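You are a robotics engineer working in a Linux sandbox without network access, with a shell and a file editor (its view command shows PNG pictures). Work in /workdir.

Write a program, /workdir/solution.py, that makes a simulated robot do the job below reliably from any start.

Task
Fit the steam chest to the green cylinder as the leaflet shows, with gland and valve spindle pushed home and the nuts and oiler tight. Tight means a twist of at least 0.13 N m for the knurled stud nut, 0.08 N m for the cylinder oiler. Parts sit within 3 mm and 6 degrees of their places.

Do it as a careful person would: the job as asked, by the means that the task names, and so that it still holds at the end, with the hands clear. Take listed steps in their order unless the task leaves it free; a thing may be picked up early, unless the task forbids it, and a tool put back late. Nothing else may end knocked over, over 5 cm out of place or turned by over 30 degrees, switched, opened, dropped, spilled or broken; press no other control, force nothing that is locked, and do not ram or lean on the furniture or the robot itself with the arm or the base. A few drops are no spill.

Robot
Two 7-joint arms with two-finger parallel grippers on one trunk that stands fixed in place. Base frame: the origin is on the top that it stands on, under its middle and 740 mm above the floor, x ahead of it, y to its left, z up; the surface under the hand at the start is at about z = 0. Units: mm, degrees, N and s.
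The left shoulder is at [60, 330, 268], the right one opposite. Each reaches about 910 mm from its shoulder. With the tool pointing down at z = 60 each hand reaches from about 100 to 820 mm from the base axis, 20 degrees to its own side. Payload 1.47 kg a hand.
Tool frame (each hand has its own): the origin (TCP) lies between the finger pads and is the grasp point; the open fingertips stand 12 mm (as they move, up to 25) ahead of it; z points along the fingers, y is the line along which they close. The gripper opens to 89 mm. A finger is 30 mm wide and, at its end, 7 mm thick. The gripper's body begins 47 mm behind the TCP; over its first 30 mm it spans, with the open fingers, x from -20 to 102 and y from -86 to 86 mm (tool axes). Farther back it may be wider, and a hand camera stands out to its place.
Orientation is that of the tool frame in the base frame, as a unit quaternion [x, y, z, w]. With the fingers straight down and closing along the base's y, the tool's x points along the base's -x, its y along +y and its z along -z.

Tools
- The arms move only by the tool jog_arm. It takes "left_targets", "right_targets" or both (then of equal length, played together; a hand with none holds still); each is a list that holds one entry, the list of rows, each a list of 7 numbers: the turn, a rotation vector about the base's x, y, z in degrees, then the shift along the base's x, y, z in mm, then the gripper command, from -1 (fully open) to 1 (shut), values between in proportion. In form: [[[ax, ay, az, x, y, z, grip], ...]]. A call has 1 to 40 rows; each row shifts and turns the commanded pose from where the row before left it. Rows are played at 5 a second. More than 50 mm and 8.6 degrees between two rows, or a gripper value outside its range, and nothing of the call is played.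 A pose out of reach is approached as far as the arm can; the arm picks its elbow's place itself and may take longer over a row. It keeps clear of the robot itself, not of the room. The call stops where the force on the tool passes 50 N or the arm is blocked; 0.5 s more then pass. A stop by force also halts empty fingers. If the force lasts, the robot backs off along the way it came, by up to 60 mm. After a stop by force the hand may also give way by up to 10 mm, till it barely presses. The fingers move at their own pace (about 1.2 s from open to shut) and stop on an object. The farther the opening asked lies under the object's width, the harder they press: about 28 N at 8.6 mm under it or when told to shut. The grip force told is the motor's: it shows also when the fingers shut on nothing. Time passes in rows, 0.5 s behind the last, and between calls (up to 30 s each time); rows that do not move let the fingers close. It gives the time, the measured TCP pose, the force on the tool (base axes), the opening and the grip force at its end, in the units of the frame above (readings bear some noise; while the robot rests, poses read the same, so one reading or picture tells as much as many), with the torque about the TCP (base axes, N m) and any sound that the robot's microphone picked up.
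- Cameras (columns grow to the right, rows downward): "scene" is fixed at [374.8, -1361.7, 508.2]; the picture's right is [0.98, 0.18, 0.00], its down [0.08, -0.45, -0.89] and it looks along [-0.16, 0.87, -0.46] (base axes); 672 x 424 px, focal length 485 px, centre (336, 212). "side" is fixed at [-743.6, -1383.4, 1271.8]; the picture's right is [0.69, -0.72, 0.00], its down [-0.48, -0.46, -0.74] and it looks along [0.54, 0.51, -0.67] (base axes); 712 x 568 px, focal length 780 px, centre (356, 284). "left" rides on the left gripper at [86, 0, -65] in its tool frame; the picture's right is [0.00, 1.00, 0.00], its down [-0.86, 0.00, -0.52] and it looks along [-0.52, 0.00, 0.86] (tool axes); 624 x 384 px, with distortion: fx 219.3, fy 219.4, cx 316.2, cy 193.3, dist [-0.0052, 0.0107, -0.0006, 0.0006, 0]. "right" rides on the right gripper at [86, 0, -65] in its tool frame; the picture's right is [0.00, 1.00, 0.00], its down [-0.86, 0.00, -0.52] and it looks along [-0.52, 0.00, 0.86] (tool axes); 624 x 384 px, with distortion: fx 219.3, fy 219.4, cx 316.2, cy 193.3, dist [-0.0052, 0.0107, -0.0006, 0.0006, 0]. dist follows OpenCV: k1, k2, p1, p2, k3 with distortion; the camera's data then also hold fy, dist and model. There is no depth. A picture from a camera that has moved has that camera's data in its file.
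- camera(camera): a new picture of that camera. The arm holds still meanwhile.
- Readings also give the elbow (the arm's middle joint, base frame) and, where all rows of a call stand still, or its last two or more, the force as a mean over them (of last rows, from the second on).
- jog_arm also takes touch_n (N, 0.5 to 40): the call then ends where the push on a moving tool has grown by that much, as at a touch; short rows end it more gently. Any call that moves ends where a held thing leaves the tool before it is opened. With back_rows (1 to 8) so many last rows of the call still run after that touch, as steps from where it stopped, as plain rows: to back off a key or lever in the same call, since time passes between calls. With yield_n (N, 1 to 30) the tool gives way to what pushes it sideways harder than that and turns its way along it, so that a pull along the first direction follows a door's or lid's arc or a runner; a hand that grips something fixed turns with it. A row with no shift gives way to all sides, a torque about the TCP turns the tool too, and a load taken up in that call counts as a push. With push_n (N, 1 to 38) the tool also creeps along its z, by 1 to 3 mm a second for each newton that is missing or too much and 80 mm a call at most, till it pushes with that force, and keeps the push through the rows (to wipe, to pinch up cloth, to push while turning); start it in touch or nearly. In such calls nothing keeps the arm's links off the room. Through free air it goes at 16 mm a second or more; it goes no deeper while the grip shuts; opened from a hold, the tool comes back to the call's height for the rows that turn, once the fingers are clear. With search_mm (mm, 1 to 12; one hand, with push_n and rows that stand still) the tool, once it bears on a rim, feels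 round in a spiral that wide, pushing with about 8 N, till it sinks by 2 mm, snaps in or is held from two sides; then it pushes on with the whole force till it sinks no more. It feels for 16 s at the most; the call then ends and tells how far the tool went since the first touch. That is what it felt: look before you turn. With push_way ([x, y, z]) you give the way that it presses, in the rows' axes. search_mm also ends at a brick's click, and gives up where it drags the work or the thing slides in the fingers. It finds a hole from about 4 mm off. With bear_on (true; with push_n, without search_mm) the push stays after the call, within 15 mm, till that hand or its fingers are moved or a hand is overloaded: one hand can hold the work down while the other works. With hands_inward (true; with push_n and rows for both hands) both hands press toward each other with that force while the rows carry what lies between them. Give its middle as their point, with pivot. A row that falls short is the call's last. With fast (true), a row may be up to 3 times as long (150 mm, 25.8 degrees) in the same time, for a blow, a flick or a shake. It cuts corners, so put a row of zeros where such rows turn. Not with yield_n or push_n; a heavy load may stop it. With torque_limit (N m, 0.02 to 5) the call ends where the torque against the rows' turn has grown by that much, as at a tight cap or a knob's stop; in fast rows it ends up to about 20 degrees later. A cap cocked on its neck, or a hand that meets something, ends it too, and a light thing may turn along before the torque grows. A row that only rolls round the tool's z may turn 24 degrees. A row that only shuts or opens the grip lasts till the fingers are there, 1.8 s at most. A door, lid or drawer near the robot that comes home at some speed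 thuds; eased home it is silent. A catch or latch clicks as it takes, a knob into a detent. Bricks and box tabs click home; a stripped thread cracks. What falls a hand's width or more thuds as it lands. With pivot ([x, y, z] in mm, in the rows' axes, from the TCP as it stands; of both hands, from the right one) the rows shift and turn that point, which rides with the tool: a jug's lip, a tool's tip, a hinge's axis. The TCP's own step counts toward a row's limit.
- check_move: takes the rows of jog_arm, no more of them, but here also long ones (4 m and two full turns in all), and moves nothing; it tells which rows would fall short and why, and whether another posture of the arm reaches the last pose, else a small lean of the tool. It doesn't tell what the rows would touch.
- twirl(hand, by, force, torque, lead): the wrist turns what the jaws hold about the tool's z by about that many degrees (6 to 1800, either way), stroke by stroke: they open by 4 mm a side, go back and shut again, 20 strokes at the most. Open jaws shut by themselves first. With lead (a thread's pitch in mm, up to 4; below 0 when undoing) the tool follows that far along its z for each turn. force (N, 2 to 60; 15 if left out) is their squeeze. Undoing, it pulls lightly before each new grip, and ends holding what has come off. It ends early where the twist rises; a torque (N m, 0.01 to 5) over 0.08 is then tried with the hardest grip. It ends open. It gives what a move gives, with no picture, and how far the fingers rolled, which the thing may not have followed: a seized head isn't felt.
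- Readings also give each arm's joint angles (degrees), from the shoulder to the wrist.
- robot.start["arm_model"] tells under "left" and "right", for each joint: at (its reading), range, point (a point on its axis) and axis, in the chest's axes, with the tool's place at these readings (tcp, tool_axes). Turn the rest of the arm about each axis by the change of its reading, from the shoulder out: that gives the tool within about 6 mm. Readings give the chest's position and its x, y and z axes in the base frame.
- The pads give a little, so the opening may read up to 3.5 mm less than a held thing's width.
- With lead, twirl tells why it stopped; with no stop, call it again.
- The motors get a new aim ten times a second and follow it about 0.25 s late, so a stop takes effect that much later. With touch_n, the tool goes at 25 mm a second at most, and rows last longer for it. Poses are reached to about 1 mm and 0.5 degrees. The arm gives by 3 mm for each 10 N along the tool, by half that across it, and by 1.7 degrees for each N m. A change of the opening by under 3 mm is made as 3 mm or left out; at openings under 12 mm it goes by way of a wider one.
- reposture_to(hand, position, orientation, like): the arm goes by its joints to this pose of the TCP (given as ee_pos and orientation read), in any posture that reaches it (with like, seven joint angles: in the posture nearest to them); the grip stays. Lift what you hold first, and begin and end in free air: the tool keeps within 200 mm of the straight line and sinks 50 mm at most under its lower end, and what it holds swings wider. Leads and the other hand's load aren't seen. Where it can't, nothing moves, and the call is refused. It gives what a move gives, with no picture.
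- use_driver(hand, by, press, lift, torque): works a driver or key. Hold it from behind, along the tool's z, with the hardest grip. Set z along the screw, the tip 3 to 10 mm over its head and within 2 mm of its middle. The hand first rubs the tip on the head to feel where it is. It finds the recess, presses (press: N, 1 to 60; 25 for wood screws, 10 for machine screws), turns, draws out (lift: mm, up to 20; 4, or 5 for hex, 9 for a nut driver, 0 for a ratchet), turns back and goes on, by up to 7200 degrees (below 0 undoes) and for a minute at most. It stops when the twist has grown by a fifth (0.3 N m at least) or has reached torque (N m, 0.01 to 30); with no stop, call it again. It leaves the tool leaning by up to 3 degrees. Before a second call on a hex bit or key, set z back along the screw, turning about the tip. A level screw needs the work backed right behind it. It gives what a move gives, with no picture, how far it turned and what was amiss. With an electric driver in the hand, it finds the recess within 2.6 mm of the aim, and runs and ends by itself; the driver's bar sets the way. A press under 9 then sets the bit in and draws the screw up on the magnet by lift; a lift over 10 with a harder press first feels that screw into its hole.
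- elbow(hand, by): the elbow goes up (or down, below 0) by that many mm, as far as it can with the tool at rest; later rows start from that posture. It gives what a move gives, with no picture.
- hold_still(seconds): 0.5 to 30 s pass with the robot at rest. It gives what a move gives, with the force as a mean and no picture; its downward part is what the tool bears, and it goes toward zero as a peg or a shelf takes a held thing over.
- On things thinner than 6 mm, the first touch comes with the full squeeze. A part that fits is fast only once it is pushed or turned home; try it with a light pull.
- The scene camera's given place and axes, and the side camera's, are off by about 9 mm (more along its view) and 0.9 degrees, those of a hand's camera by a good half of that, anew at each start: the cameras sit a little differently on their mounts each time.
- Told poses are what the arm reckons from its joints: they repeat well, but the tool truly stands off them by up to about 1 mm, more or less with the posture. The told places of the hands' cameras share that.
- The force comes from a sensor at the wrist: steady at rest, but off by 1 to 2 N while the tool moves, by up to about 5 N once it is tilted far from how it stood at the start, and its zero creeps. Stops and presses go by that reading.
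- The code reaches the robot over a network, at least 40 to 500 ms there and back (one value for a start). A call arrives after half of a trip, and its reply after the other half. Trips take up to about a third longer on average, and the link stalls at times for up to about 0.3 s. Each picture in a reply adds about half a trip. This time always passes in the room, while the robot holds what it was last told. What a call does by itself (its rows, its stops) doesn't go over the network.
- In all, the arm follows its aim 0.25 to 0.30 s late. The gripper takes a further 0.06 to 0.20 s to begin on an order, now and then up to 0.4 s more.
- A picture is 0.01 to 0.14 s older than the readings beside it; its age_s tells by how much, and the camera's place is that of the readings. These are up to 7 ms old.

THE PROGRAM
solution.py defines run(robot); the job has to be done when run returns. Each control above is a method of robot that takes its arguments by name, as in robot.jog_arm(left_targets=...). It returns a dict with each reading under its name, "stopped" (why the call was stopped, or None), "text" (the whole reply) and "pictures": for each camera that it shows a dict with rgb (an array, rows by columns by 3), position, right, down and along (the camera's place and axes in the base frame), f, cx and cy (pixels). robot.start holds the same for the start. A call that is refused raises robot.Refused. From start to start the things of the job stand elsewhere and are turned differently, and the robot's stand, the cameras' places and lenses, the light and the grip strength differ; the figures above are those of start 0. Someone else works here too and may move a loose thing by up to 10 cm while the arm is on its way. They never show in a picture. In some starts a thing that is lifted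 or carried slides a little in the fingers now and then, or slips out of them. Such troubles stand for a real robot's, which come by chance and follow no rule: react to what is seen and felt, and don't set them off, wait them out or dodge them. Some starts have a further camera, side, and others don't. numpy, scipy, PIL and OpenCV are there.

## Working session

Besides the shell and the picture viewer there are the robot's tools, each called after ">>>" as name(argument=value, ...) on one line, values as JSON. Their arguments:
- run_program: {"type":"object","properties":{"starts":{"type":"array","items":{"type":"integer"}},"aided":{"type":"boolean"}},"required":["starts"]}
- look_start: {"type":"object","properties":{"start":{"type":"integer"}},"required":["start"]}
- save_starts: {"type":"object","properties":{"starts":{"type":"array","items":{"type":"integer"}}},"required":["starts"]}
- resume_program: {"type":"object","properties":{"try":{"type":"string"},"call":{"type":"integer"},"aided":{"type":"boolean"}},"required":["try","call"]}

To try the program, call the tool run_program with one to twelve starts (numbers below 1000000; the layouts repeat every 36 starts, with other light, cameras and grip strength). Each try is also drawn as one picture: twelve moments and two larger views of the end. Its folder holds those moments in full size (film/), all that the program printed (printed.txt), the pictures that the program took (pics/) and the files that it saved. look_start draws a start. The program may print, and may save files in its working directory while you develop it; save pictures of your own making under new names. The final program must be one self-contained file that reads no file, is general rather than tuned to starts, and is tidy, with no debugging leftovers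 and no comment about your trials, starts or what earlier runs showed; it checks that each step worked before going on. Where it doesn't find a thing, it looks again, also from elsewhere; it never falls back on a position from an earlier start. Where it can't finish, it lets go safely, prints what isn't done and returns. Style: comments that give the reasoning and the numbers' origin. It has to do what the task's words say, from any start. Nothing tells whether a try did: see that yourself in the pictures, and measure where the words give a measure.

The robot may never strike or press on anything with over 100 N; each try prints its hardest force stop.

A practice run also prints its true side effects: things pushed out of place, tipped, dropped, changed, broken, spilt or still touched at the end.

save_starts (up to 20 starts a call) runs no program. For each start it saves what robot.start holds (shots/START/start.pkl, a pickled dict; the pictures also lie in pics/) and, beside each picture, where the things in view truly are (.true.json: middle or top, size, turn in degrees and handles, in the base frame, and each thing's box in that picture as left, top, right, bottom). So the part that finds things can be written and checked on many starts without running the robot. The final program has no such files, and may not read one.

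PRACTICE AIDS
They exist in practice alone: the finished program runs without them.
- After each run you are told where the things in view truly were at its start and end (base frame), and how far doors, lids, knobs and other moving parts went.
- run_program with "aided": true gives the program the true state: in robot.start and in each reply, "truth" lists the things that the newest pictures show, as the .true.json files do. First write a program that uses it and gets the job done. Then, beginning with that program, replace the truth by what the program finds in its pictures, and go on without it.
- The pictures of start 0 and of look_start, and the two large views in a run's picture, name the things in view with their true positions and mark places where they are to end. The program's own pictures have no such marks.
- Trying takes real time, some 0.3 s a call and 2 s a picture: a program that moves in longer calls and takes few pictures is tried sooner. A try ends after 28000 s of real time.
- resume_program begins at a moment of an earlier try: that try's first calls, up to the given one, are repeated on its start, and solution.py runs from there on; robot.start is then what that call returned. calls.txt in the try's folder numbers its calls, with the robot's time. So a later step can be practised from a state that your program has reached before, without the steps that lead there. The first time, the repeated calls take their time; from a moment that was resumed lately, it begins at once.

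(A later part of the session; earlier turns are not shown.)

```bash
cd /workdir; dev/L 050_start3 2 230 | head -150
```

```text
===== 2 the slide valve cpu 30 real 148
83 165s r 16 [475.9 -51.9 86. -57.4 0.1 0.1] e [0.1 0.9 0.3] F [0.1,0.4,0.1] T [-0.06,0.02,0.01] w 44.5 J7 -82.5 el 532 
84 camera right
86 167s r 1 [475.6 -52.2 85.9 -58. 0. 0.2] e [0.3 0.1 0.2] F [-0.3,0.2,0.3] T [-0.04,-0.04,0.01] w 44.5 J7 -82.0 el 532 
 # grasp valve (array([1.,0.,0.]),30) [475.35 -52.3 30.67 -58.02 0. 0. ] 0.0
87 171s r 14 {'touch_n': 6} [475.7 -52.2 31.4 -58. 0. 0.2] e [0.4 0.1 0.7] F [-0.4,0.1,0.0] T [-0.03,-0.08,0.01] w 44.5 J7 -79.3 el 514 
88 172s r 1 [475.5 -52.5 31. -58. -0.1 0.1] e [ 0.1 -0.2 0.1] F [-0.3,-0.3,0.2] T [0.02,-0.02,0.02] w 30.1 J7 -79.3 el 514 
89 174s r 2 [475. -52.8 37. -58. -0.1 0.1] e [-0.4 -0.5 0.1] F [-0.3,-0.2,-1.3] T [0.02,-0.06,0.01] w 30.1 J7 -79.6 el 516 
90 175s r 4 [476. -51.8 64. -58. 0. 0.2] e [0.6 0.5 1.1] F [-0.5,0.4,-1.3] T [-0.07,-0.09,0.0] w 30.1 J7 -80.8 el 525 
92 180s r 19 [ 252. -383.3 157.6 180. 0. 0.1] e [-0.6 1.1 0.1] F [-0.3,0.3,-1.1] T [-0.04,-0.04,0.0] w 30.1 J7 -15.3 el 466 
93 camera right
 # assembly [ 297.11 -384.68 -0.58 -90.26 0. -0.02] 0.73 397
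94 182s r 3 [ 297. -385.1 157.5 180. -0.5 -0.2] e [ 0.2 0.2 -0. ] F [-0.6,0.2,-1.2] T [-0.03,-0.1,0.0] w 30.1 J7 -14.1 el 514 
95 184s r 9 {'touch_n': 5} [ 296.6 -385.4 117.1 180. -0.9 -0.1] e [-0.2 -0.1 0.4] F [0.0,0.1,-1.5] T [-0.02,-0.01,0.02] w 30.1 J7 -14.0 el 527 
96 camera right
 # assembly [ 297.26 -384.52 -0.45 -89.98 0.01 -0. ] 0.75 208
97 186s r 1 [ 297.2 -384.2 118.1 -180. -1.4 0.1] e [-0.1 0.9 0.9] F [-0.3,-0.2,-1.3] T [0.02,-0.06,0.01] w 30.1 J7 -13.8 el 525 
98 186s r 1 {'touch_n': 5} [ 296.5 -385.2 117.5 -180. -1.4 0.1] e [-0.8 -0.1 0.3] F [-0.4,0.1,-1.2] T [-0.02,-0.07,0.0] w 30.1 J7 -14.0 el 525 
99 187s r 1 [ 298.1 -384.6 117.5 -180. -1.4 0.1] e [0.4 0.5 0.3] F [-0.5,-0.1,-1.6] T [0.01,-0.07,0.0] w 30.1 J7 -13.8 el 526 
100 188s r 1 [ 297.2 -385.8 117.9 -180. -1.4 0.1] e [ 0.2 -0.3 0.7] F [0.0,-0.1,-1.5] T [-0.01,-0.02,0.0] w 30.1 J7 -14.0 el 526 
101 189s r 1 [ 297.1 -385.7 117.6 -180. -1.4 0.1] e [ 0. -0.7 0.4] F [-0.1,0.1,-1.4] T [-0.04,-0.03,0.0] w 30.1 J7 -14.0 el 526 
102 192s r 9 {'touch_n': 3} [ 297.9 -384.8 110.7 -180. -1.4 0.1] e [0.8 0.2 3.9] F [-0.3,0.3,0.8] T [-0.01,0.01,0.0] w 30.1 J7 -13.8 el 529 stopped in row 9: TOUCH
 # slide valve 1.5 [-0.2 0.2 2.2 0.03 0.04 0. ]
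103 193s r 1 [ 296.6 -385.4 110.9 -180. -1.4 0.1] e [-0.8 -0.3 0.2] F [0.3,0.2,0.5] T [-0.01,-0.05,0.01] w 30.1 J7 -14.0 el 528 
104 194s r 1 [ 296.6 -385.4 110.9 -180. -1.4 0.1] e [-1.3 -0.5 0.2] F [0.1,-0.1,0.4] T [0.01,-0.04,0.01] w 30.1 J7 -14.0 el 528 
105 194s r 1 [ 297.9 -384.8 110.9 -180. -1.4 0.1] e [-0.5 -0.2 0.2] F [-0.8,-0.3,0.2] T [-0.01,-0.09,0.0] w 30.1 J7 -13.8 el 529 
106 196s r 1 [ 297.9 -384.8 110.9 -180. -1.4 0.1] e [-0.5 -0.2 0.2] F [-0.4,0.1,0.2] T [-0.03,-0.08,0.0] w 41.6 J7 -13.8 el 529 
107 198s r 3 [ 297.6 -384.7 120.4 -180. -1.4 0.1] e [-0.8 -0.1 -0.3] F [0.2,0.1,0.1] T [-0.03,0.01,0.0] w 41.6 J7 -13.8 el 524 
108 199s r 3 [ 297.6 -384.6 155.8 -180. -1.5 0.1] e [-0.8 -0.1 0.1] F [-0.3,0.3,0.1] T [-0.06,-0.07,0.0] w 41.6 J7 -13.7 el 511 
110 200s r 2 [ 251.3 -384.2 157. -179.9 -0.3 -0.3] e [-1. 0.4 -0.5] F [-0.2,0.4,0.1] T [-0.05,-0.04,-0.01] w 88.7 J7 -15.6 el 464 
111 camera right
 # assembly [ 297.02 -384.68 -0.38 -90.19 0.01 -0.08] 0.7 348
 # seated valve [0.1 1.84 0.01] 0.07285079095987088 0.98 0.89
113 205s r 15 [ 297.5 -425.3 178.9 89.8 0.1 0.1] e [ 0.2 -0.8 0.4] F [-0.3,0.4,0.0] T [-0.06,-0.04,-0.01] w 88.4 J7 58.0 el 516 
114 camera right
 # assembly [ 297.57 -384.29 -0.19 -90.25 -0.01 -0.01] 0.75 328
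 # seated valve [-0.28 2.07 0.03] 2.101764491417396 0.79 0.86
 # SETBACK the valve is not in its place
===== 2 the slide valve cpu 33 real 188
116 206s r 1 [ 296.5 -444.9 184.1 89.8 0.2 0.1] e [-0.8 -0.6 0.3] F [-0.3,0.0,-0.6] T [0.0,-0.06,0.01] w 88.4 J7 55.6 el 521 
117 camera right
 # assembly [ 297.65 -384.13 -0.26 -90.36 0.01 -0.01] 0.75 335
119 209s r 2 [ 299.7 -384. 163.6 91.9 -0.2 0. ] e [ 0.1 0. -0. ] F [0.2,0.1,0.1] T [-0.01,0.02,0.0] w 41.6 J7 61.9 el 506 
120 camera right
 # assembly [ 297.38 -384.38 -0.11 -90.33 -0.01 -0. ] 0.76 349
122 212s r 1 [ 299.7 -384.1 163.5 91. -0.2 0. ] e [ 0.4 0. -0.1] F [-0.2,0.1,0.0] T [-0.02,-0.03,0.0] w 41.6 J7 62.7 el 506 
 # grasp valve (array([0.,1.,0.]),28) [ 299.37 -384.14 108.62 90.83 0. -0.04] 0.0
123 216s r 14 {'touch_n': 6} [ 299.8 -384.5 109.3 91. -0.2 0. ] e [ 0.4 -0.4 0.7] F [0.3,-0.1,-0.1] T [0.01,0.04,0.0] w 41.6 J7 62.7 el 527 
124 217s r 1 [ 299.8 -384.5 109.3 91. -0.2 -0.1] e [ 0.3 -0.3 0.5] F [0.3,0.0,0.1] T [-0.01,0.0,0.0] w 28.4 J7 62.7 el 527 
125 218s r 2 [ 299.7 -384.8 114.4 91. -0.2 0. ] e [ 0.2 -0.6 -0.4] F [0.0,0.0,-1.3] T [0.02,-0.02,0.0] w 28.4 J7 62.7 el 524 
126 220s r 4 [ 300. -384.2 141.4 91. -0.2 0. ] e [0.6 0. 0.6] F [0.0,0.0,-1.5] T [0.01,0.0,-0.01] w 28.4 J7 62.9 el 514 
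128 221s r 3 [ 298.1 -338.9 168.9 89.4 0.2 0. ] e [0.1 0.3 0.2] F [0.4,0.3,-1.5] T [-0.05,0.05,0.0] w 28.4 J7 70.5 el 492 
129 camera right
 # assembly [ 297.21 -384.35 -0.42 -90.3 0.06 0.02] 0.84 372
130 223s r 3 [ 297.3 -387. 168.6 89.5 -0.8 -0.2] e [ 0.1 -0.5 -0.1] F [-0.2,-0.3,-1.6] T [0.04,-0.04,-0.01] w 28.4 J7 63.8 el 502 
131 226s r 11 {'touch_n': 5} [ 296.6 -386.3 116.4 89.5 -0.8 -0. ] e [-0.6 0.2 0.3] F [0.2,-0.2,-1.6] T [0.03,0.02,-0.01] w 28.4 J7 63.9 el 520 
132 227s r 1 [ 297.7 -386.6 116.8 89.5 -0.8 -0.2] e [0.2 0.1 0.7] F [0.1,-0.4,-1.4] T [0.06,0.0,-0.01] w 28.4 J7 63.9 el 521 
133 228s r 1 [ 297.6 -386.5 116.3 89.5 -0.8 -0.2] e [0.5 0.1 0.2] F [0.0,-0.1,-1.5] T [0.01,-0.01,-0.01] w 28.4 J7 63.9 el 521 
134 229s r 1 [ 296.5 -386.6 115.7 89.5 -0.8 -0.2] e [-0.3 0.1 -0.4] F [0.0,-0.2,-1.4] T [0.03,-0.01,0.0] w 28.4 J7 63.9 el 521 
135 camera right
 # assembly [ 297.49 -384.55 -0.23 -90.24 0.05 0.01] 0.7 182
136 230s r 1 [ 298.1 -385.8 116.3 89.5 -1.3 0.2] e [0.4 0.2 0.2] F [0.1,-0.2,-1.2] T [0.04,0.01,-0.01] w 28.4 J7 64.6 el 521 
137 231s r 1 {'touch_n': 5} [ 298.1 -385.8 116.3 89.5 -1.3 0.2] e [0.4 0.2 0.3] F [0.0,-0.5,-1.4] T [0.07,0.01,-0.01] w 28.4 J7 64.6 el 521 
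138 232s r 1 [ 297.5 -386.8 115.7 89.5 -1.3 0.2] e [ 0.1 -0.7 -0.4] F [0.3,-0.3,-1.4] T [0.04,0.05,0.0] w 28.4 J7 64.4 el 521 
139 233s r 1 [ 297.8 -385.7 115.7 89.5 -1.3 0.2] e [ 0.2 -0.2 -0.4] F [-0.2,-0.2,-1.5] T [0.03,-0.05,0.01] w 28.4 J7 64.6 el 521 
140 236s r 9 {'touch_n': 3} [ 297.8 -386. 109.4 89.5 -1.3 0.2] e [ 0.2 -0.5 3. ] F [0.2,-0.3,0.6] T [0.06,0.0,0.0] w 28.4 J7 64.5 el 524 stopped in row 8: TOUCH
 # slide valve 1.4 [ 0.4 -0.1 2.1 0.03 0.05 -0.01]
141 237s r 1 [ 297.8 -386. 109.4 89.5 -1.3 0.2] e [0. 0. 0.] F [0.5,-0.1,0.3] T [0.03,0.06,-0.01] w 40.0 J7 64.5 el 524 
142 238s r 3 [ 297.4 -385.9 119.2 89.5 -1.3 0.2] e [-0.4 0.1 -0.2] F [0.3,-0.1,-0.1] T [0.02,0.04,-0.01] w 40.0 J7 64.5 el 519 
143 240s r 3 [ 297. -385.5 154.7 89.5 -1.3 -0. ] e [-0.9 0.5 0.3] F [0.1,-0.2,0.0] T [0.03,0.01,-0.01] w 40.0 J7 64.5 el 505 
145 241s r 2 [ 297.4 -338.9 157.9 89.7 -0.2 -0. ] e [-0.6 0.7 0.2] F [0.3,-0.1,0.1] T [0.0,0.03,0.0] w 88.7 J7 70.5 el 494 
146 camera right
 # assembly [ 297.32 -384.46 -0.13 -90.36 0.03 0.04] 0.78 329
 # seated valve [1.56 1.22 0.12] 0.14515982314613346 0.84 0.83
148 244s r 3 [ 298. -424.1 178.2 89.7 -0.2 -0. ] e [ 0.4 0.3 -0.4] F [0.2,-0.3,0.2] T [0.04,0.02,-0.01] w 88.7 J7 58.8 el 515 
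149 camera right
 # assembly [ 297.67 -384.44 -0.17 -90.38 -0.02 -0.02] 0.74 329
 # seated valve [1.29 1.32 0.03] 0.7326226207156205 0.86 0.87
 # SETBACK the valve is not in its place
===== 2 the slide valve cpu 36 real 222
151 245s r 1 [ 297.2 -443.9 183.7 89.7 0.5 -0.2] e [-0.1 0.5 -0.1] F [0.3,-0.1,-0.1] T [0.0,0.05,-0.01] w 88.7 J7 56.0 el 522 
152 camera right
 # assembly [ 297.8 -384.5 -0.08 -90.3 -0. -0.01] 0.75 320
154 247s r 1 [ 298.4 -425.9 178.6 89.7 0.2 -0.1] e [-0.4 -0.2 -0.3] F [0.1,0.2,0.2] T [-0.04,0.0,0.01] w 88.7 J7 58.4 el 516 
155 camera right
 # assembly [ 297.8 -384.44 -0.1 -90.35 -0.02 -0. ] 0.76 331
 # seated valve [1.65 1.43 0.07] 1.2840457772083513 0.86 0.87
157 250s r 7 [ 327. -414.9 178.8 134.9 0.3 -0. ] e [-0.1 -0.8 -0.1] F [-0.1,-0.1,0.1] T [0.01,-0.03,0.0] w 88.7 J7 22.9 el 536 
158 camera right
 # assembly [ 296.95 -384.19 -0.31 -90.35 -0.03 -0.03] 0.7 338
 # seated valve [1.16 0.95 0.07] 0.5980474701233908 0.9 0.85
===== 3 the chest cpu 37 real 228
160 255s r 21 [ 127.1 -100.1 83.9 -103.3 20. 0. ] e [-0.1 0.4 0. ] F [0.4,-0.1,-0.6] T [0.0,0.06,-0.03] w 88.7 J7 -15.0 el 556 
161 camera right
163 260s r 16 [ 113.6 -165.1 82.4 -68.4 19.9 -0.1] e [ 0.2 0.1 -0.3] F [0.2,0.0,-0.2] T [-0.02,0.04,-0.01] w 72.0 J7 -42.6 el 520 
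164 camera right
166 262s r 1 [ 113.5 -164.9 82.7 -68.5 19.8 -0.3] e [-0.1 0.8 -0. ] F [0.3,0.0,-0.4] T [-0.02,0.04,-0.01] w 72.0 J7 -42.7 el 520 
 # grasp chest (array([0.,1.,0.]),58) [ 113.63 -165.71 27.74 -68.59 20. 0. ] 0.0
167 266s r 14 {'touch_n': 6} [ 113.6 -165.1 27.9 -68.5 19.9 -0.4] e [-0. 0.6 0.2] F [0.6,-0.2,-0.7] T [-0.02,0.07,-0.02] w 72.0 J7 -37.3 el 550 
168 267s r 1 [ 113.5 -165.3 27.9 -68.5 19.9 -0.4] e [-0.1 0.3 0.1] F [0.7,-0.7,-0.3] T [-0.07,0.23,-0.05] w 58.0 J7 -37.3 el 550 
169 268s r 2 [ 114. -166. 32.8 -68.5 19.8 -0.3] e [ 0.4 -0.4 -1. ] F [0.0,0.1,-7.0] T [-0.04,0.01,0.0] w 58.0 J7 -38.2 el 548 
170 270s r 4 [ 113.7 -165.5 61.1 -68.5 19.8 -0.5] e [0. 0.1 1.3] F [0.3,-0.5,-7.0] T [0.06,0.04,0.0] w 58.0 J7 -41.0 el 533 
172 278s r 34 [ 297.2 -367.9 170.5 89.8 20.1 0.1] e [0.1 1.3 0.3] F [0.3,-0.2,-6.0] T [-0.01,0.01,0.01] w 58.0 J7 53.2 el 531 
173 camera right
 # assembly [ 297.26 -384.46 -0.08 -90.47 -0.02 -0.03] 0.8 224
174 279s r 1 [ 297.3 -386.8 170.5 90. 19.9 -0.3] e [0.1 1.2 0.2] F [0.3,-0.5,-6.3] T [0.02,0.02,0.01] w 58.0 J7 50.8 el 536 
175 281s r 2 {'touch_n': 5} [ 297.7 -388.1 163.1 90.1 19.9 -0.4] e [ 0.5 -0.1 1.2] F [0.2,0.2,-5.8] T [-0.08,0.02,0.01] w 58.0 J7 50.2 el 538 
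176 282s r 1 [ 297.6 -387.9 162.9 90.1 19.9 -0.4] e [0.6 0. 0.7] F [0.4,0.1,-5.9] T [-0.06,0.05,0.02] w 58.0 J7 50.3 el 538 
177 283s r 1 [ 297.6 -387.9 162.9 90.1 19.9 -0.4] e [0.9 0.1 0.7] F [0.3,0.2,-5.5] T [-0.09,0.02,0.01] w 58.0 J7 50.2 el 538 
178 284s r 1 [ 296. -388.2 163. 90. 19.9 -0.3] e [-0.4 -0.1 0.8] F [0.3,0.0,-6.0] T [-0.04,0.03,0.01] w 58.0 J7 50.2 el 537 
179 286s r 40 {'touch_n': 3} [ 295.7 -388. 157.8 90.1 19.9 -0.4] e [-0.6 0.1 43.2] F [0.6,-0.4,-5.9] T [0.01,0.06,0.03] w 58.0 J7 49.9 el 538 stopped in row 7: TOUCH
 # slide chest 49.9 [ 0.3 -0.4 0.1 0.05 0.03 0.02]
180 292s r 24 {'push_n': 3,'push_way': [-0.0,-0.0,-1.0]} [ 295.9 -387.8 143.8 90.1 19.9 -0.4] e [ 0.2 0.2 -14. ] F [0.6,1.7,-5.2] T [-0.04,0.0,-0.02] w 58.0 J7 49.1 el 542 
181 292s r 1 [ 296.4 -387.7 143.7 90.1 19.9 -0.4] e [ 0.6 -0. -0.1] F [0.5,0.4,-5.9] T [-0.03,0.06,0.01] w 58.0 J7 49.1 el 542 
182 294s r 40 {'touch_n': 3} [ 296.5 -387.1 141. 90.1 19.9 -0.4] e [ 0.8 0.6 44.3] F [0.2,0.5,-5.7] T [-0.12,0.0,0.01] w 58.0 J7 49.0 el 543 stopped in row 4: TOUCH
 # slide chest 33.1 [-0.1 0.5 0.3 -0.08 -0.03 0. ]
183 300s r 24 {'push_n': 3,'push_way': [-0.0,-0.0,-1.0]} [ 296.4 -387.1 125. 90.2 20. -0.2] e [ -0.1 0. -16. ] F [0.8,-0.3,-5.9] T [0.0,0.05,0.04] w 58.0 J7 47.9 el 547 
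184 303s r 30 {'touch_n': 3} [ 296.3 -387.1 108.1 90.1 20. -0.2] e [-0.2 0. 18.2] F [0.6,-0.3,-5.6] T [-0.02,0.05,0.03] w 58.0 J7 46.7 el 552 stopped in row 16: TOUCH
 # slide chest 0.2 [ 0.3 -0.3 0.4 0.02 0.02 0.02]
185 305s r 1 [ 296.5 -387.2 108.1 90.1 20. -0.2] e [ 0.2 -0.1 0. ] F [0.6,0.1,0.4] T [-0.04,0.05,0.02] w 69.7 J7 46.6 el 552 
186 306s r 3 [ 295.9 -387.8 118. 90.1 20. -0.2] e [-0.4 -0.7 -0.1] F [0.5,-0.4,0.6] T [0.01,0.04,0.02] w 69.7 J7 47.4 el 549 
187 308s r 3 [ 296.1 -387.8 153.7 90.1 20. -0.4] e [-0.1 -0.7 0.6] F [0.4,-0.1,0.6] T [-0.02,0.04,0.01] w 69.7 J7 49.8 el 540 
189 309s r 1 [ 297.6 -369.3 170.9 89.3 19.6 0. ] e [0.1 0.2 0.4] F [0.3,-0.4,0.5] T [0.01,0.03,0.01] w 88.7 J7 54.1 el 530 
190 camera right
 # assembly [ 296.98 -384.65 -0.21 -90.35 -0.02 -0.04] 0.7 192
 # seated chest [-0.32 0.65 -0.32] 0.37134274835302195 0.99 0.74
===== 4 the gland cpu 38 real 280
192 312s r 3 [ 296.7 -426.3 177.8 89.5 0.1 0.1] e [-0.5 -0.3 -1. ] F [0.4,0.2,0.0] T [-0.03,0.05,-0.01] w 88.7 J7 60.1 el 517 
193 camera right
 # assembly [ 297.59 -384.79 0.16 -90.46 -0.02 -0. ] 0.77 349
 # seated valve [ 1.6 -0.04 0.04] 0.09611949734005612 0.8 0.79
195 317s r 14 [ 123.7 -566.5 81.4 156.6 -0.2 -0. ] e [ 0.5 -0.3 -0.5] F [0.4,-0.1,0.4] T [0.02,0.04,-0.01] w 36.4 J7 -29.8 el 528 
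196 camera right
198 320s r 1 [ 123.4 -568.4 81.3 155.2 -0.1 -0. ] e [ 0.4 -0.7 -0.6] F [0.6,-0.4,-0.2] T [0.07,0.06,-0.02] w 36.4 J7 -28.6 el 530 
 # grasp gland (array([0.,1.,0.]),23) [ 123.02 -567.69 26.9 155.25 0. 0. ] 0.0
199 323s r 14 {'touch_n': 6} [ 123.2 -567.9 27.3 155. -0.1 -0. ] e [ 0.2 -0.2 0.4] F [0.3,-0.5,-0.1] T [0.07,0.02,0.0] w 36.4 J7 -29.2 el 558 
200 325s r 1 [ 123.1 -567.9 27.3 155. -0.1 -0. ] e [ 0. -0.2 0.3] F [0.3,-0.3,0.1] T [0.09,0.03,0.0] w 22.9 J7 -29.2 el 558 
201 326s r 2 [ 123. -567.5 33. 155. -0.1 -0. ] e [-0.1 0.2 0. ] F [0.4,0.1,-0.5] T [-0.02,0.02,0.0] w 22.9 J7 -28.9 el 555 
202 327s r 4 [ 123.1 -567.7 59.4 155. -0.1 -0. ] e [0. 0. 0.4] F [0.3,-0.3,-0.7] T [0.03,0.03,0.0] w 22.9 J7 -28.5 el 542 
204 331s r 13 [ 297.9 -387.7 173.3 89.5 0.2 -0.1] e [0.3 0. 0.1] F [0.4,-0.2,-0.1] T [0.01,0.04,0.0] w 22.9 J7 69.7 el 510 
205 camera right
 # assembly [ 297.32 -384.83 -0.11 -90.82 -0.02 -0.08] 0.76 248
206 333s r 5 [ 296.3 -473.7 173. 89.2 0.5 -0.2] e [ 0.3 -0.7 -0.2] F [0.6,-0.1,-0.1] T [0.01,0.07,-0.02] w 22.9 J7 58.7 el 536 
207 337s r 13 {'touch_n': 5} [ 296.4 -473.7 110.3 89.2 0.5 -0.2] e [ 0.4 -0.7 0.2] F [0.1,0.1,-0.7] T [-0.03,0.0,-0.01] w 22.9 J7 58.6 el 551 
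208 338s r 1 [ 295.7 -472.2 110.2 89.2 0.5 -0.2] e [-0.1 0.4 0. ] F [0.4,-0.1,-0.2] T [0.01,0.03,-0.01] w 22.9 J7 58.7 el 551 
209 339s r 1 [ 296.7 -473.7 111.3 89.2 0.5 -0.2] e [ 0.6 -0.5 1.1] F [0.2,-0.5,-0.4] T [0.07,0.01,-0.01] w 22.9 J7 58.6 el 551 
210 340s r 1 [ 295.1 -473.2 110.8 89.2 0.5 -0.2] e [-0.5 -0.5 0.6] F [0.1,-0.5,-0.3] T [0.08,-0.01,-0.02] w 22.9 J7 58.5 el 551 
211 camera right
 # assembly [ 298.18 -384.46 -0.07 -90.68 -0.03 -0.09] 0.94 113
212 341s r 1 [ 296.8 -472.8 111. 89.2 0.5 -0.2] e [-0.4 -0.1 0.8] F [0.3,-0.3,-0.5] T [0.04,0.03,0.0] w 22.3 J7 58.7 el 551 
```

```bash
cd /workdir; grep -n "=====\|SETBACK\|# seated\|# make_out\|# grasp" runs/050_start9/log.txt | cut -c1-200
```

```text
1:===== 1 the first gasket cpu 0 real 0
55:   # grasp gasket (array([0., 1., 0.]), 58)  [302.02 287.12  31.23 -63.35   0.     0.  ] 11.5
83:   # seated gasket [-0.51  0.36  0.04] 0.0981831296448043 1.0 0.94
84:===== 2 the slide valve cpu 35 real 141
90:   # grasp valve (array([0., 1., 0.]), 28)  [172.3   -5.39  30.77  43.11   0.     0.  ] 0.0
117:   # seated valve [ 0.29  0.42 -0.01] 1.4768988385053374 0.89 0.87
118:===== 3 the chest cpu 39 real 171
127:   # grasp chest (array([0., 1., 0.]), 58)  [158.59 183.46  27.06 144.55  20.     0.  ] 0.0
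154:   # seated chest [ 0.12 -0.07 -0.19] 0.28473530617587717 0.99 0.74
155:===== 4 the gland cpu 41 real 213
160:   # seated valve [0.26 0.18 0.03] 0.14489812876006614 1.0 0.38
168:   # grasp gland (array([0., 1., 0.]), 23)  [387.52  -3.17  28.96 154.71  10.     0.  ] 0.0
186:   # grasp gland (array([0., 1., 0.]), 23)  [ 373.29 -240.6    26.9   -45.02    0.      0.  ] 0.0
219:   # seated gland [ 0.53  0.92 -0.18] 0.21518537512601832 0.96 0.53
220:===== 5 the valve spindle cpu 51 real 296
275:   # grasp spindle (array([0., 1., 0.]), 6)  [ 118.25 -206.98   48.68  -66.93   25.      0.  ] 1.162958054226591
293:   # grasp spindle (array([0., 1., 0.]), 15)  [ 413.12 -296.25   26.83  -44.94    0.      0.  ] 0.0
328:   # seated spindle [ 0.05  1.19 -0.1 ] 1.2245097051066154 0.53 0.4
329:===== 6 the second gasket cpu 76 real 473
337:   # grasp gasket (array([0., 1., 0.]), 58)  [387.31 331.53  37.23 -63.39   0.     0.  ] 5.318605631726911
358:   # seated gasket [-0.52 -0.21  0.14] 0.3290368155726716 0.98 0.9
359:===== 7 the cover cpu 80 real 519
365:   # grasp cover (array([0., 1., 0.]), 58)  [ 408.18  163.42   23.73 -178.23    0.      0.  ] 0.0
396:   # seated cover [-0.36  0.44 -0.21] 0.45284228401155685 0.81 0.92
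397:===== 8 nut 1 cpu 83 real 595
403:   # grasp nut (array([-0.87,  0.5 ,  0.  ]), 17.6)  [261.28 163.22  27.    51.     0.     0.  ] 0.0
443:   # seated nut [ 0.24 -0.41  0.91] 0.1909751969664698 1.0 0.77
444:===== 9 nut 2 cpu 86 real 1021
452:   # grasp nut (array([-0.5 , -0.87,  0.  ]), 17.6)  [ 262.77 -207.51   27.    157.      0.      0.  ] 0.0
482:   # seated nut [ 0.03 -0.03 -0.1 ] 0.10347158611094483 1.0 0.86
483:===== 10 nut 3 cpu 89 real 1349
491:   # grasp nut (array([0., 1., 0.]), 17.6)  [  92.64   86.02   27.   -156.01    0.      0.  ] 0.0
509:   # grasp nut (array([0., 1., 0.]), 17.6)  [ 379.45  216.67   27.   -141.      0.      0.  ] 0.0
549:   # seated nut [0.02 0.07 0.11] 0.19597046039793328 1.0 0.71
550:===== 11 nut 4 cpu 97 real 2043
558:   # grasp nut (array([0., 1., 0.]), 17.6)  [ 312.28 -280.07   27.    169.      0.      0.  ] 0.0
604:   # seated nut [-0.05 -0.26 -0.22] 0.09190678419432427 1.0 0.88
605:===== 12 the oiler cpu 100 real 2851
611:   # grasp oiler (array([0., 1., 0.]), 25.6)  [ 287.2  -156.48   31.2   -13.     30.      0.  ] 0.0
629:   # grasp oiler (array([-0.97,  0.26,  0.  ]), 25.6)  [ 320.81 -206.41   38.37  162.      0.      0.  ] 0.0
653:   # seated oiler [-0.35  0.25  0.74] 0.5268290219712736 0.8 0.89
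658:   # seated spindle [ 0.9   0.48 -0.23] 0.09260043969624167 0.49 0.32
663:   # seated spindle [-0.18 -0.45 -0.21] 0.40806171880494346 0.93 0.21
664:===== 12 the valve spindle cpu 108 real 3139
679:   # seated spindle [0.11 0.19 0.1 ] 0.4769060236693314 0.48 0.38
684:   # seated spindle [-0.26  0.37 -0.12] 0.7384516595953466 0.53 0.32
685:   # SETBACK the spindle is not in its place
686:===== 12 the valve spindle cpu 110 real 3172
697:   # make_out spindle None
708:   # make_out spindle None
731:   # SETBACK the spindle is not where it was
732:===== 12 the valve spindle cpu 127 real 3243
743:   # make_out spindle None
754:   # make_out spindle None
777:   # SETBACK the spindle is not where it was
778:===== 12 the valve spindle cpu 143 real 3321
789:   # make_out spindle (array([506.82,  49.47,   9.29,  85.12,   0.  ,   0.  ]), array([0.4 , 0.95, 1.  ]), True)
799:   # make_out spindle None
822:   # SETBACK the spindle is not where it was
```

```bash
cd /workdir; dev/L 050_start3 4 230 | sed -n '19,70p'; dev/L 050_start9 12 200 | sed -n '36,75p'
```

```text
208 338s r 1 [ 295.7 -472.2 110.2 89.2 0.5 -0.2] e [-0.1 0.4 0. ] F [0.4,-0.1,-0.2] T [0.01,0.03,-0.01] w 22.9 J7 58.7 el 551 
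209 339s r 1 [ 296.7 -473.7 111.3 89.2 0.5 -0.2] e [ 0.6 -0.5 1.1] F [0.2,-0.5,-0.4] T [0.07,0.01,-0.01] w 22.9 J7 58.6 el 551 
210 340s r 1 [ 295.1 -473.2 110.8 89.2 0.5 -0.2] e [-0.5 -0.5 0.6] F [0.1,-0.5,-0.3] T [0.08,-0.01,-0.02] w 22.9 J7 58.5 el 551 
211 camera right
 # assembly [ 298.18 -384.46 -0.07 -90.68 -0.03 -0.09] 0.94 113
212 341s r 1 [ 296.8 -472.8 111. 89.2 0.5 -0.2] e [-0.4 -0.1 0.8] F [0.3,-0.3,-0.5] T [0.04,0.03,0.0] w 22.3 J7 58.7 el 551 
213 342s r 1 {'touch_n': 5} [ 297.7 -473. 110.8 89.2 0.5 -0.2] e [ 0.5 -0.3 0.7] F [0.2,-0.3,-0.5] T [0.03,0.01,-0.01] w 22.3 J7 58.7 el 552 
214 343s r 1 [ 296.8 -472.9 110.4 89.2 0.5 -0.2] e [-0.1 -0.3 0.2] F [0.2,-0.3,-0.6] T [0.03,0.02,-0.01] w 22.3 J7 58.7 el 551 
215 344s r 1 [ 296.9 -473. 110.5 89.2 0.5 -0.2] e [-0.3 -0.5 0.3] F [0.4,-0.1,-0.5] T [-0.01,0.04,-0.01] w 22.3 J7 58.7 el 551 
216 345s r 1 [ 296.9 -473. 110.5 89.2 0.5 -0.2] e [-0.5 -0.7 0.3] F [0.3,-0.2,-0.7] T [0.01,0.04,-0.01] w 22.3 J7 58.7 el 551 
217 348s r 17 {'touch_n': 3} [ 297.6 -462.9 110.5 89.2 0.5 -0.2] e [ -0. -11. 0.3] F [0.3,-0.9,0.4] T [0.01,0.04,0.0] w 22.3 J7 60.0 el 549 stopped in row 10: TOUCH
218 348s r 1 [ 297.5 -462.9 110.5 89.2 0.5 -0.2] e [-0.1 -0. -0.2] F [0.7,-0.3,0.1] T [0.0,0.08,0.0] w 22.3 J7 60.0 el 549 
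 # slide gland 8.2 [ 0.4 -0.1 0.8 -0.01 0.04 0.01]
219 354s r 24 {'push_n': 3,'push_way': [0.01,1.0,-0.0]} [ 297. -453.2 110.8 89.5 0.8 -0.2] e [-0.6 9.7 0.1] F [-2.1,-3.8,-0.2] T [0.0,0.12,0.09] w 22.3 J7 60.6 el 547 
220 355s r 1 [ 296.9 -453.2 110.7 89. 1. 0.3] e [-0.3 0. -0.1] F [-0.8,-0.4,-0.1] T [-0.01,0.1,0.04] w 22.3 J7 61.1 el 548 
221 356s r 9 {'touch_n': 3} [ 296.8 -453.2 110.6 89. 1. 0.3] e [ -0.6 -10.2 -0.2] F [-0.2,0.0,-0.1] T [-0.01,0.06,0.01] w 22.3 J7 61.1 el 548 stopped in row 2: TOUCH
 # slide gland -1.6 [-0.5 0.2 0.6 -0.02 0.02 0.02]
222 358s r 6 {'push_n': 6,'push_way': [0.01,1.0,-0.0]} [ 297.1 -452.6 110.1 89.2 0.7 0.2] e [ 0.3 0.6 -0.5] F [-2.0,-7.1,-2.8] T [-0.17,0.04,0.08] w 22.3 J7 61.5 el 548 
223 359s r 1 [ 297. -452.6 110.2 89. 0.7 0.4] e [ 0.2 2.1 -0.4] F [0.6,-0.3,-2.4] T [-0.08,0.05,-0.01] w 22.3 J7 61.5 el 548 
 # eased -2.2 [ 0.3 -0.1 -1.7 -0.09 0.01 0. ]
224 360s r 1 [ 297.6 -452.9 110.6 89.1 0.6 0.3] e [ 0.8 1.8 -0. ] F [0.0,0.5,0.2] T [-0.07,-0.02,-0.01] w 34.4 J7 61.5 el 548 
225 362s r 3 [ 297.5 -452.3 120.8 89.1 0.6 0.3] e [0.7 2.4 0.2] F [0.3,0.2,0.2] T [-0.02,0.04,-0.01] w 34.4 J7 61.6 el 545 
226 363s r 3 [ 297. -452.2 156.4 89.1 0.6 0.3] e [-0. 2.5 0.8] F [0.4,-0.2,0.5] T [0.02,0.05,0.0] w 34.4 J7 61.6 el 534 
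228 365s r 2 [ 298.1 -384.9 173.1 89.4 -0.1 -0.2] e [-0.3 2.5 0.2] F [0.5,-0.2,0.2] T [0.04,0.06,0.0] w 88.4 J7 70.7 el 509 
229 camera right
 # assembly [ 297.6 -384.58 0.23 -90.28 0. 0. ] 0.71 336
 # seated gland [ 1.89 1.24 -0.14] 0.22542264629687633 0.42 0.62
231 367s r 3 [ 297.5 -474.3 183. 89.5 0.1 0.2] e [ 0.2 -1.2 0. ] F [0.4,0.5,0.1] T [-0.07,0.04,-0.01] w 88.4 J7 59.1 el 535 
232 camera right
 # assembly [ 297.85 -384.66 0.1 -90.52 0.02 -0.02] 0.77 333
 # seated gland [ 1.11 1.18 -0.16] 0.44379258431013446 0.44 0.75
 # SETBACK the gland is not in its place
===== 4 the gland cpu 42 real 340
234 372s r 17 [ 332.4 -410.8 211. -145. -0.2 0.2] e [ 1. 0.8 -0.1] F [0.2,0.1,0.3] T [-0.01,0.03,-0.01] w 88.4 J7 -41.2 el 528 
235 camera right
 # assembly [ 297.84 -384.56 -0. -90.44 -0.01 0. ] 0.7 351
237 376s r 12 [ 322. -467.3 211.1 125. 0. -0.3] e [ 0.4 -0. 0. ] F [0.3,0.1,-0.1] T [-0.01,0.04,0.0] w 88.4 J7 30.2 el 539 
238 camera right
240 380s r 13 [ 266.5 -457.2 211.3 34.8 0.1 -0.1] e [0.7 0.3 0.2] F [0.3,0.0,0.5] T [0.01,0.03,-0.01] w 88.4 J7 106.0 el 500 
241 camera right
 # make_out gland (array([ 303.49,-438.22, 96.87,-168.36, 41.69, 127.77]),array([0.45,0.49,0. ]),True)
243 386s r 9 [ 297.7 -444.4 184.2 89.8 -0.2 0.2] e [0.3 0.1 0.2] F [0.3,-0.1,0.4] T [0.01,0.03,0.01] w 88.4 J7 63.0 el 525 
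244 camera right
 # assembly [ 297.8 -384.93 0.11 -90.46 0.02 -0.01] 0.78 330
 # SETBACK there is no grip from which the gland can be fitted
===== 4 the gland cpu 52 real 363
246 394s r 1 [ 297.3 -445.4 184. 89.1 0.3 0. ] e [-0. -0.4 -0.1] F [0.3,0.2,0.7] T [-0.03,0.04,-0.01] w 88.4 J7 63.0 el 525 
247 camera right
 # assembly [ 297.67 -384.93 0.17 -90.47 0.02 0. ] 0.78 327
 # SETBACK there is no grip from which the gland can be fitted
===== 4 the gland cpu 59 real 375
249 403s r 1 [ 297.2 -445.1 183.8 89.7 -0.4 -0.2] e [ 0. -0.2 -0.4] F [0.7,-0.2,0.3] T [0.02,0.1,-0.01] w 88.4 J7 62.9 el 523 
558 1936s r 1 [ 296.4 15.6 164.4 -138.2 -0.2 0.1] e [0. 0. 0.] F [-0.6,0.9,-0.3] T [-0.16,-0.07,-0.02] w 50.3 J7 11.4 el 564 ['head pan,tilt: [11.8,61.9]']
559 1937s r 3 [ 296. 15.7 174.3 -138.2 -0.2 0.1] e [-0.4 0.1 -0.1] F [-0.6,1.0,-0.3] T [-0.17,-0.08,-0.02] w 50.3 J7 11.0 el 565 ['head pan,tilt: [11.8,61.9]']
560 1938s r 3 [ 296.3 15.5 209.8 -138.2 -0.3 0.1] e [-0.1 -0.1 0.4] F [-0.4,0.3,-0.4] T [-0.07,-0.04,-0.03] w 50.3 J7 10.0 el 565 ['head pan,tilt: [11.8,61.9]']
562 1943s r 17 [341. 4.5 206.8 -14.4 -0.1 0.1] e [1. 1.3 0.5] F [-0.6,0.8,-0.1] T [-0.15,-0.08,-0.01] w 88.7 J7 -117.1 el 564 ['head pan,tilt: [11.8,61.9]']
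563 camera right
 # assembly [296.28 14.45 0.03 -89.83 0. -0.01] 0.89 347
 # seated oiler [-0.35 0.25 0.74] 0.5268290219712736 0.8 0.89
565 1951s r 34 [296.5 -47.3 182.8 89.7 0.1 -0.1] e [ 0.2 0.6 -0.1] F [-0.9,0.1,0.2] T [-0.04,-0.12,-0.01] w 88.7 J7 127.1 el 555 ['head pan,tilt: [11.8,61.9]']
566 camera right
 # assembly [295.75 14.02 0.14 -89.71 0.05 -0.04] 0.8 377
 # seated spindle [ 0.9 0.48 -0.23] 0.09260043969624167 0.49 0.32
568 1960s r 36 [256.4 -7.7 182.3 0.5 -0.1 0.1] e [ 0.2 0.3 -0.6] F [-0.7,0.2,-0.3] T [-0.09,-0.07,-0.02] w 88.7 J7 -123.8 el 565 ['head pan,tilt: [11.8,61.9]']
569 camera right
 # assembly [296.59 14.67 0.77 -89.99 0.04 0.05] 0.84 394
 # seated spindle [-0.18 -0.45 -0.21] 0.40806171880494346 0.93 0.21
===== 12 the valve spindle cpu 108 real 3139
571 1968s r 36 [296.1 -94. 142.8 89.8 -0.2 -0. ] e [-0.4 1.4 -0.2] F [-1.1,0.7,0.2] T [-0.15,-0.15,0.0] w 0.0 J7 117.6 el 548 ['head pan,tilt: [11.8,61.9]']
572 1971s r 8 {'touch_n': 5} [296.7 -93.9 113.8 89.8 -0.1 0.1] e [0.2 1.5 0.8] F [-0.4,0.6,0.0] T [-0.12,-0.03,-0.01] w 0.0 J7 118.7 el 554 ['head pan,tilt: [11.8,61.9]']
573 1973s r 8 {'touch_n': 3} [296. -85.4 113.3 89.7 -0.1 0.1] e [-0.5 1.2 0.2] F [-0.1,-1.1,0.7] T [-0.18,-0.03,-0.02] w 0.0 J7 120.3 el 555 ['head pan,tilt: [11.8,61.9]']
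 # slide spindle -2.0 [ 0.3 -1.7 0.7 -0.06 0. -0.01]
574 1975s r 6 {'push_n': 6,'push_way': [-0.0,1.0,0.0]} [296.6 -85.1 113.7 89.7 -0.2 0.2] e [0.1 1.5 0.6] F [-1.5,-5.8,2.2] T [-0.22,-0.01,0.01] w 0.0 J7 120.6 el 556 ['head pan,tilt: [11.8,61.9]']
575 1976s r 1 [296.4 -85.2 114. 90.2 0.2 -0.2] e [-0.1 1.8 0.9] F [-0.6,0.5,-0.2] T [-0.1,-0.08,-0.01] w 0.0 J7 119.4 el 555 ['head pan,tilt: [11.8,61.9]']
 # eased -2.2 [-0.2 -0.1 -0.2 0.02 -0.05 0. ]
576 1977s r 2 [296.2 -88.8 113.8 90.2 0.2 -0.1] e [-0.3 2.2 0.7] F [0.0,1.0,0.1] T [-0.18,0.02,-0.01] w 0.0 J7 118.8 el 555 ['head pan,tilt: [11.8,61.9]']
577 1978s r 3 [295.9 -88.9 143.5 90.2 0.3 -0.2] e [-0.6 2.1 0.4] F [-0.3,0.8,-0.1] T [-0.14,-0.03,-0.02] w 0.0 J7 117.7 el 549 ['head pan,tilt: [11.8,61.9]']
579 1979s r 3 [296.3 0.4 174. 90.2 -0.1 0.1] e [-0.1 2.8 0.2] F [-0.2,0.9,0.5] T [-0.17,-0.04,-0.01] w 72.4 J7 133.1 el 560 ['head pan,tilt: [11.8,61.9]']
580 camera right
 # assembly [296.45 14.53 0.04 -90. 0.04 -0.02] 0.82 369
 # seated spindle [0.11 0.19 0.1 ] 0.4769060236693314 0.48 0.38
582 1981s r 2 [296.3 -46.6 184.2 90.2 0.2 -0.1] e [0.1 1.6 0.4] F [-0.6,0.4,-0.2] T [-0.1,-0.08,-0.02] w 88.7 J7 123.6 el 551 ['head pan,tilt: [11.8,61.9]']
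583 camera right
 # assembly [295.88 14.52 -0.1 -89.94 0.04 -0.01] 0.77 398
 # seated spindle [-0.26 0.37 -0.12] 0.7384516595953466 0.53 0.32
 # SETBACK the spindle is not in its place
===== 12 the valve spindle cpu 110 real 3172
585 1984s r 7 [318.9 -41.7 265.5 124.9 -0.1 0.1] e [-0.2 -0.6 -0. ] F [-0.6,0.6,0.1] T [-0.13,-0.07,-0.01] w 88.7 J7 91.4 el 556 ['head pan,tilt: [11.8,61.9]']
586 camera right
 # assembly [296.95 14.54 0.33 -90.05 -0.04 0.01] 0.75 445
588 1990s r 24 [273.7 23.9 265.4 -55.2 -0.1 0.1] e [ 0.5 -0.6 -0.1] F [-0.8,1.1,-0.1] T [-0.17,-0.11,-0.02] w 88.7 J7 -70.4 el 564 ['head pan,tilt: [11.8,61.9]']
589 camera right
```

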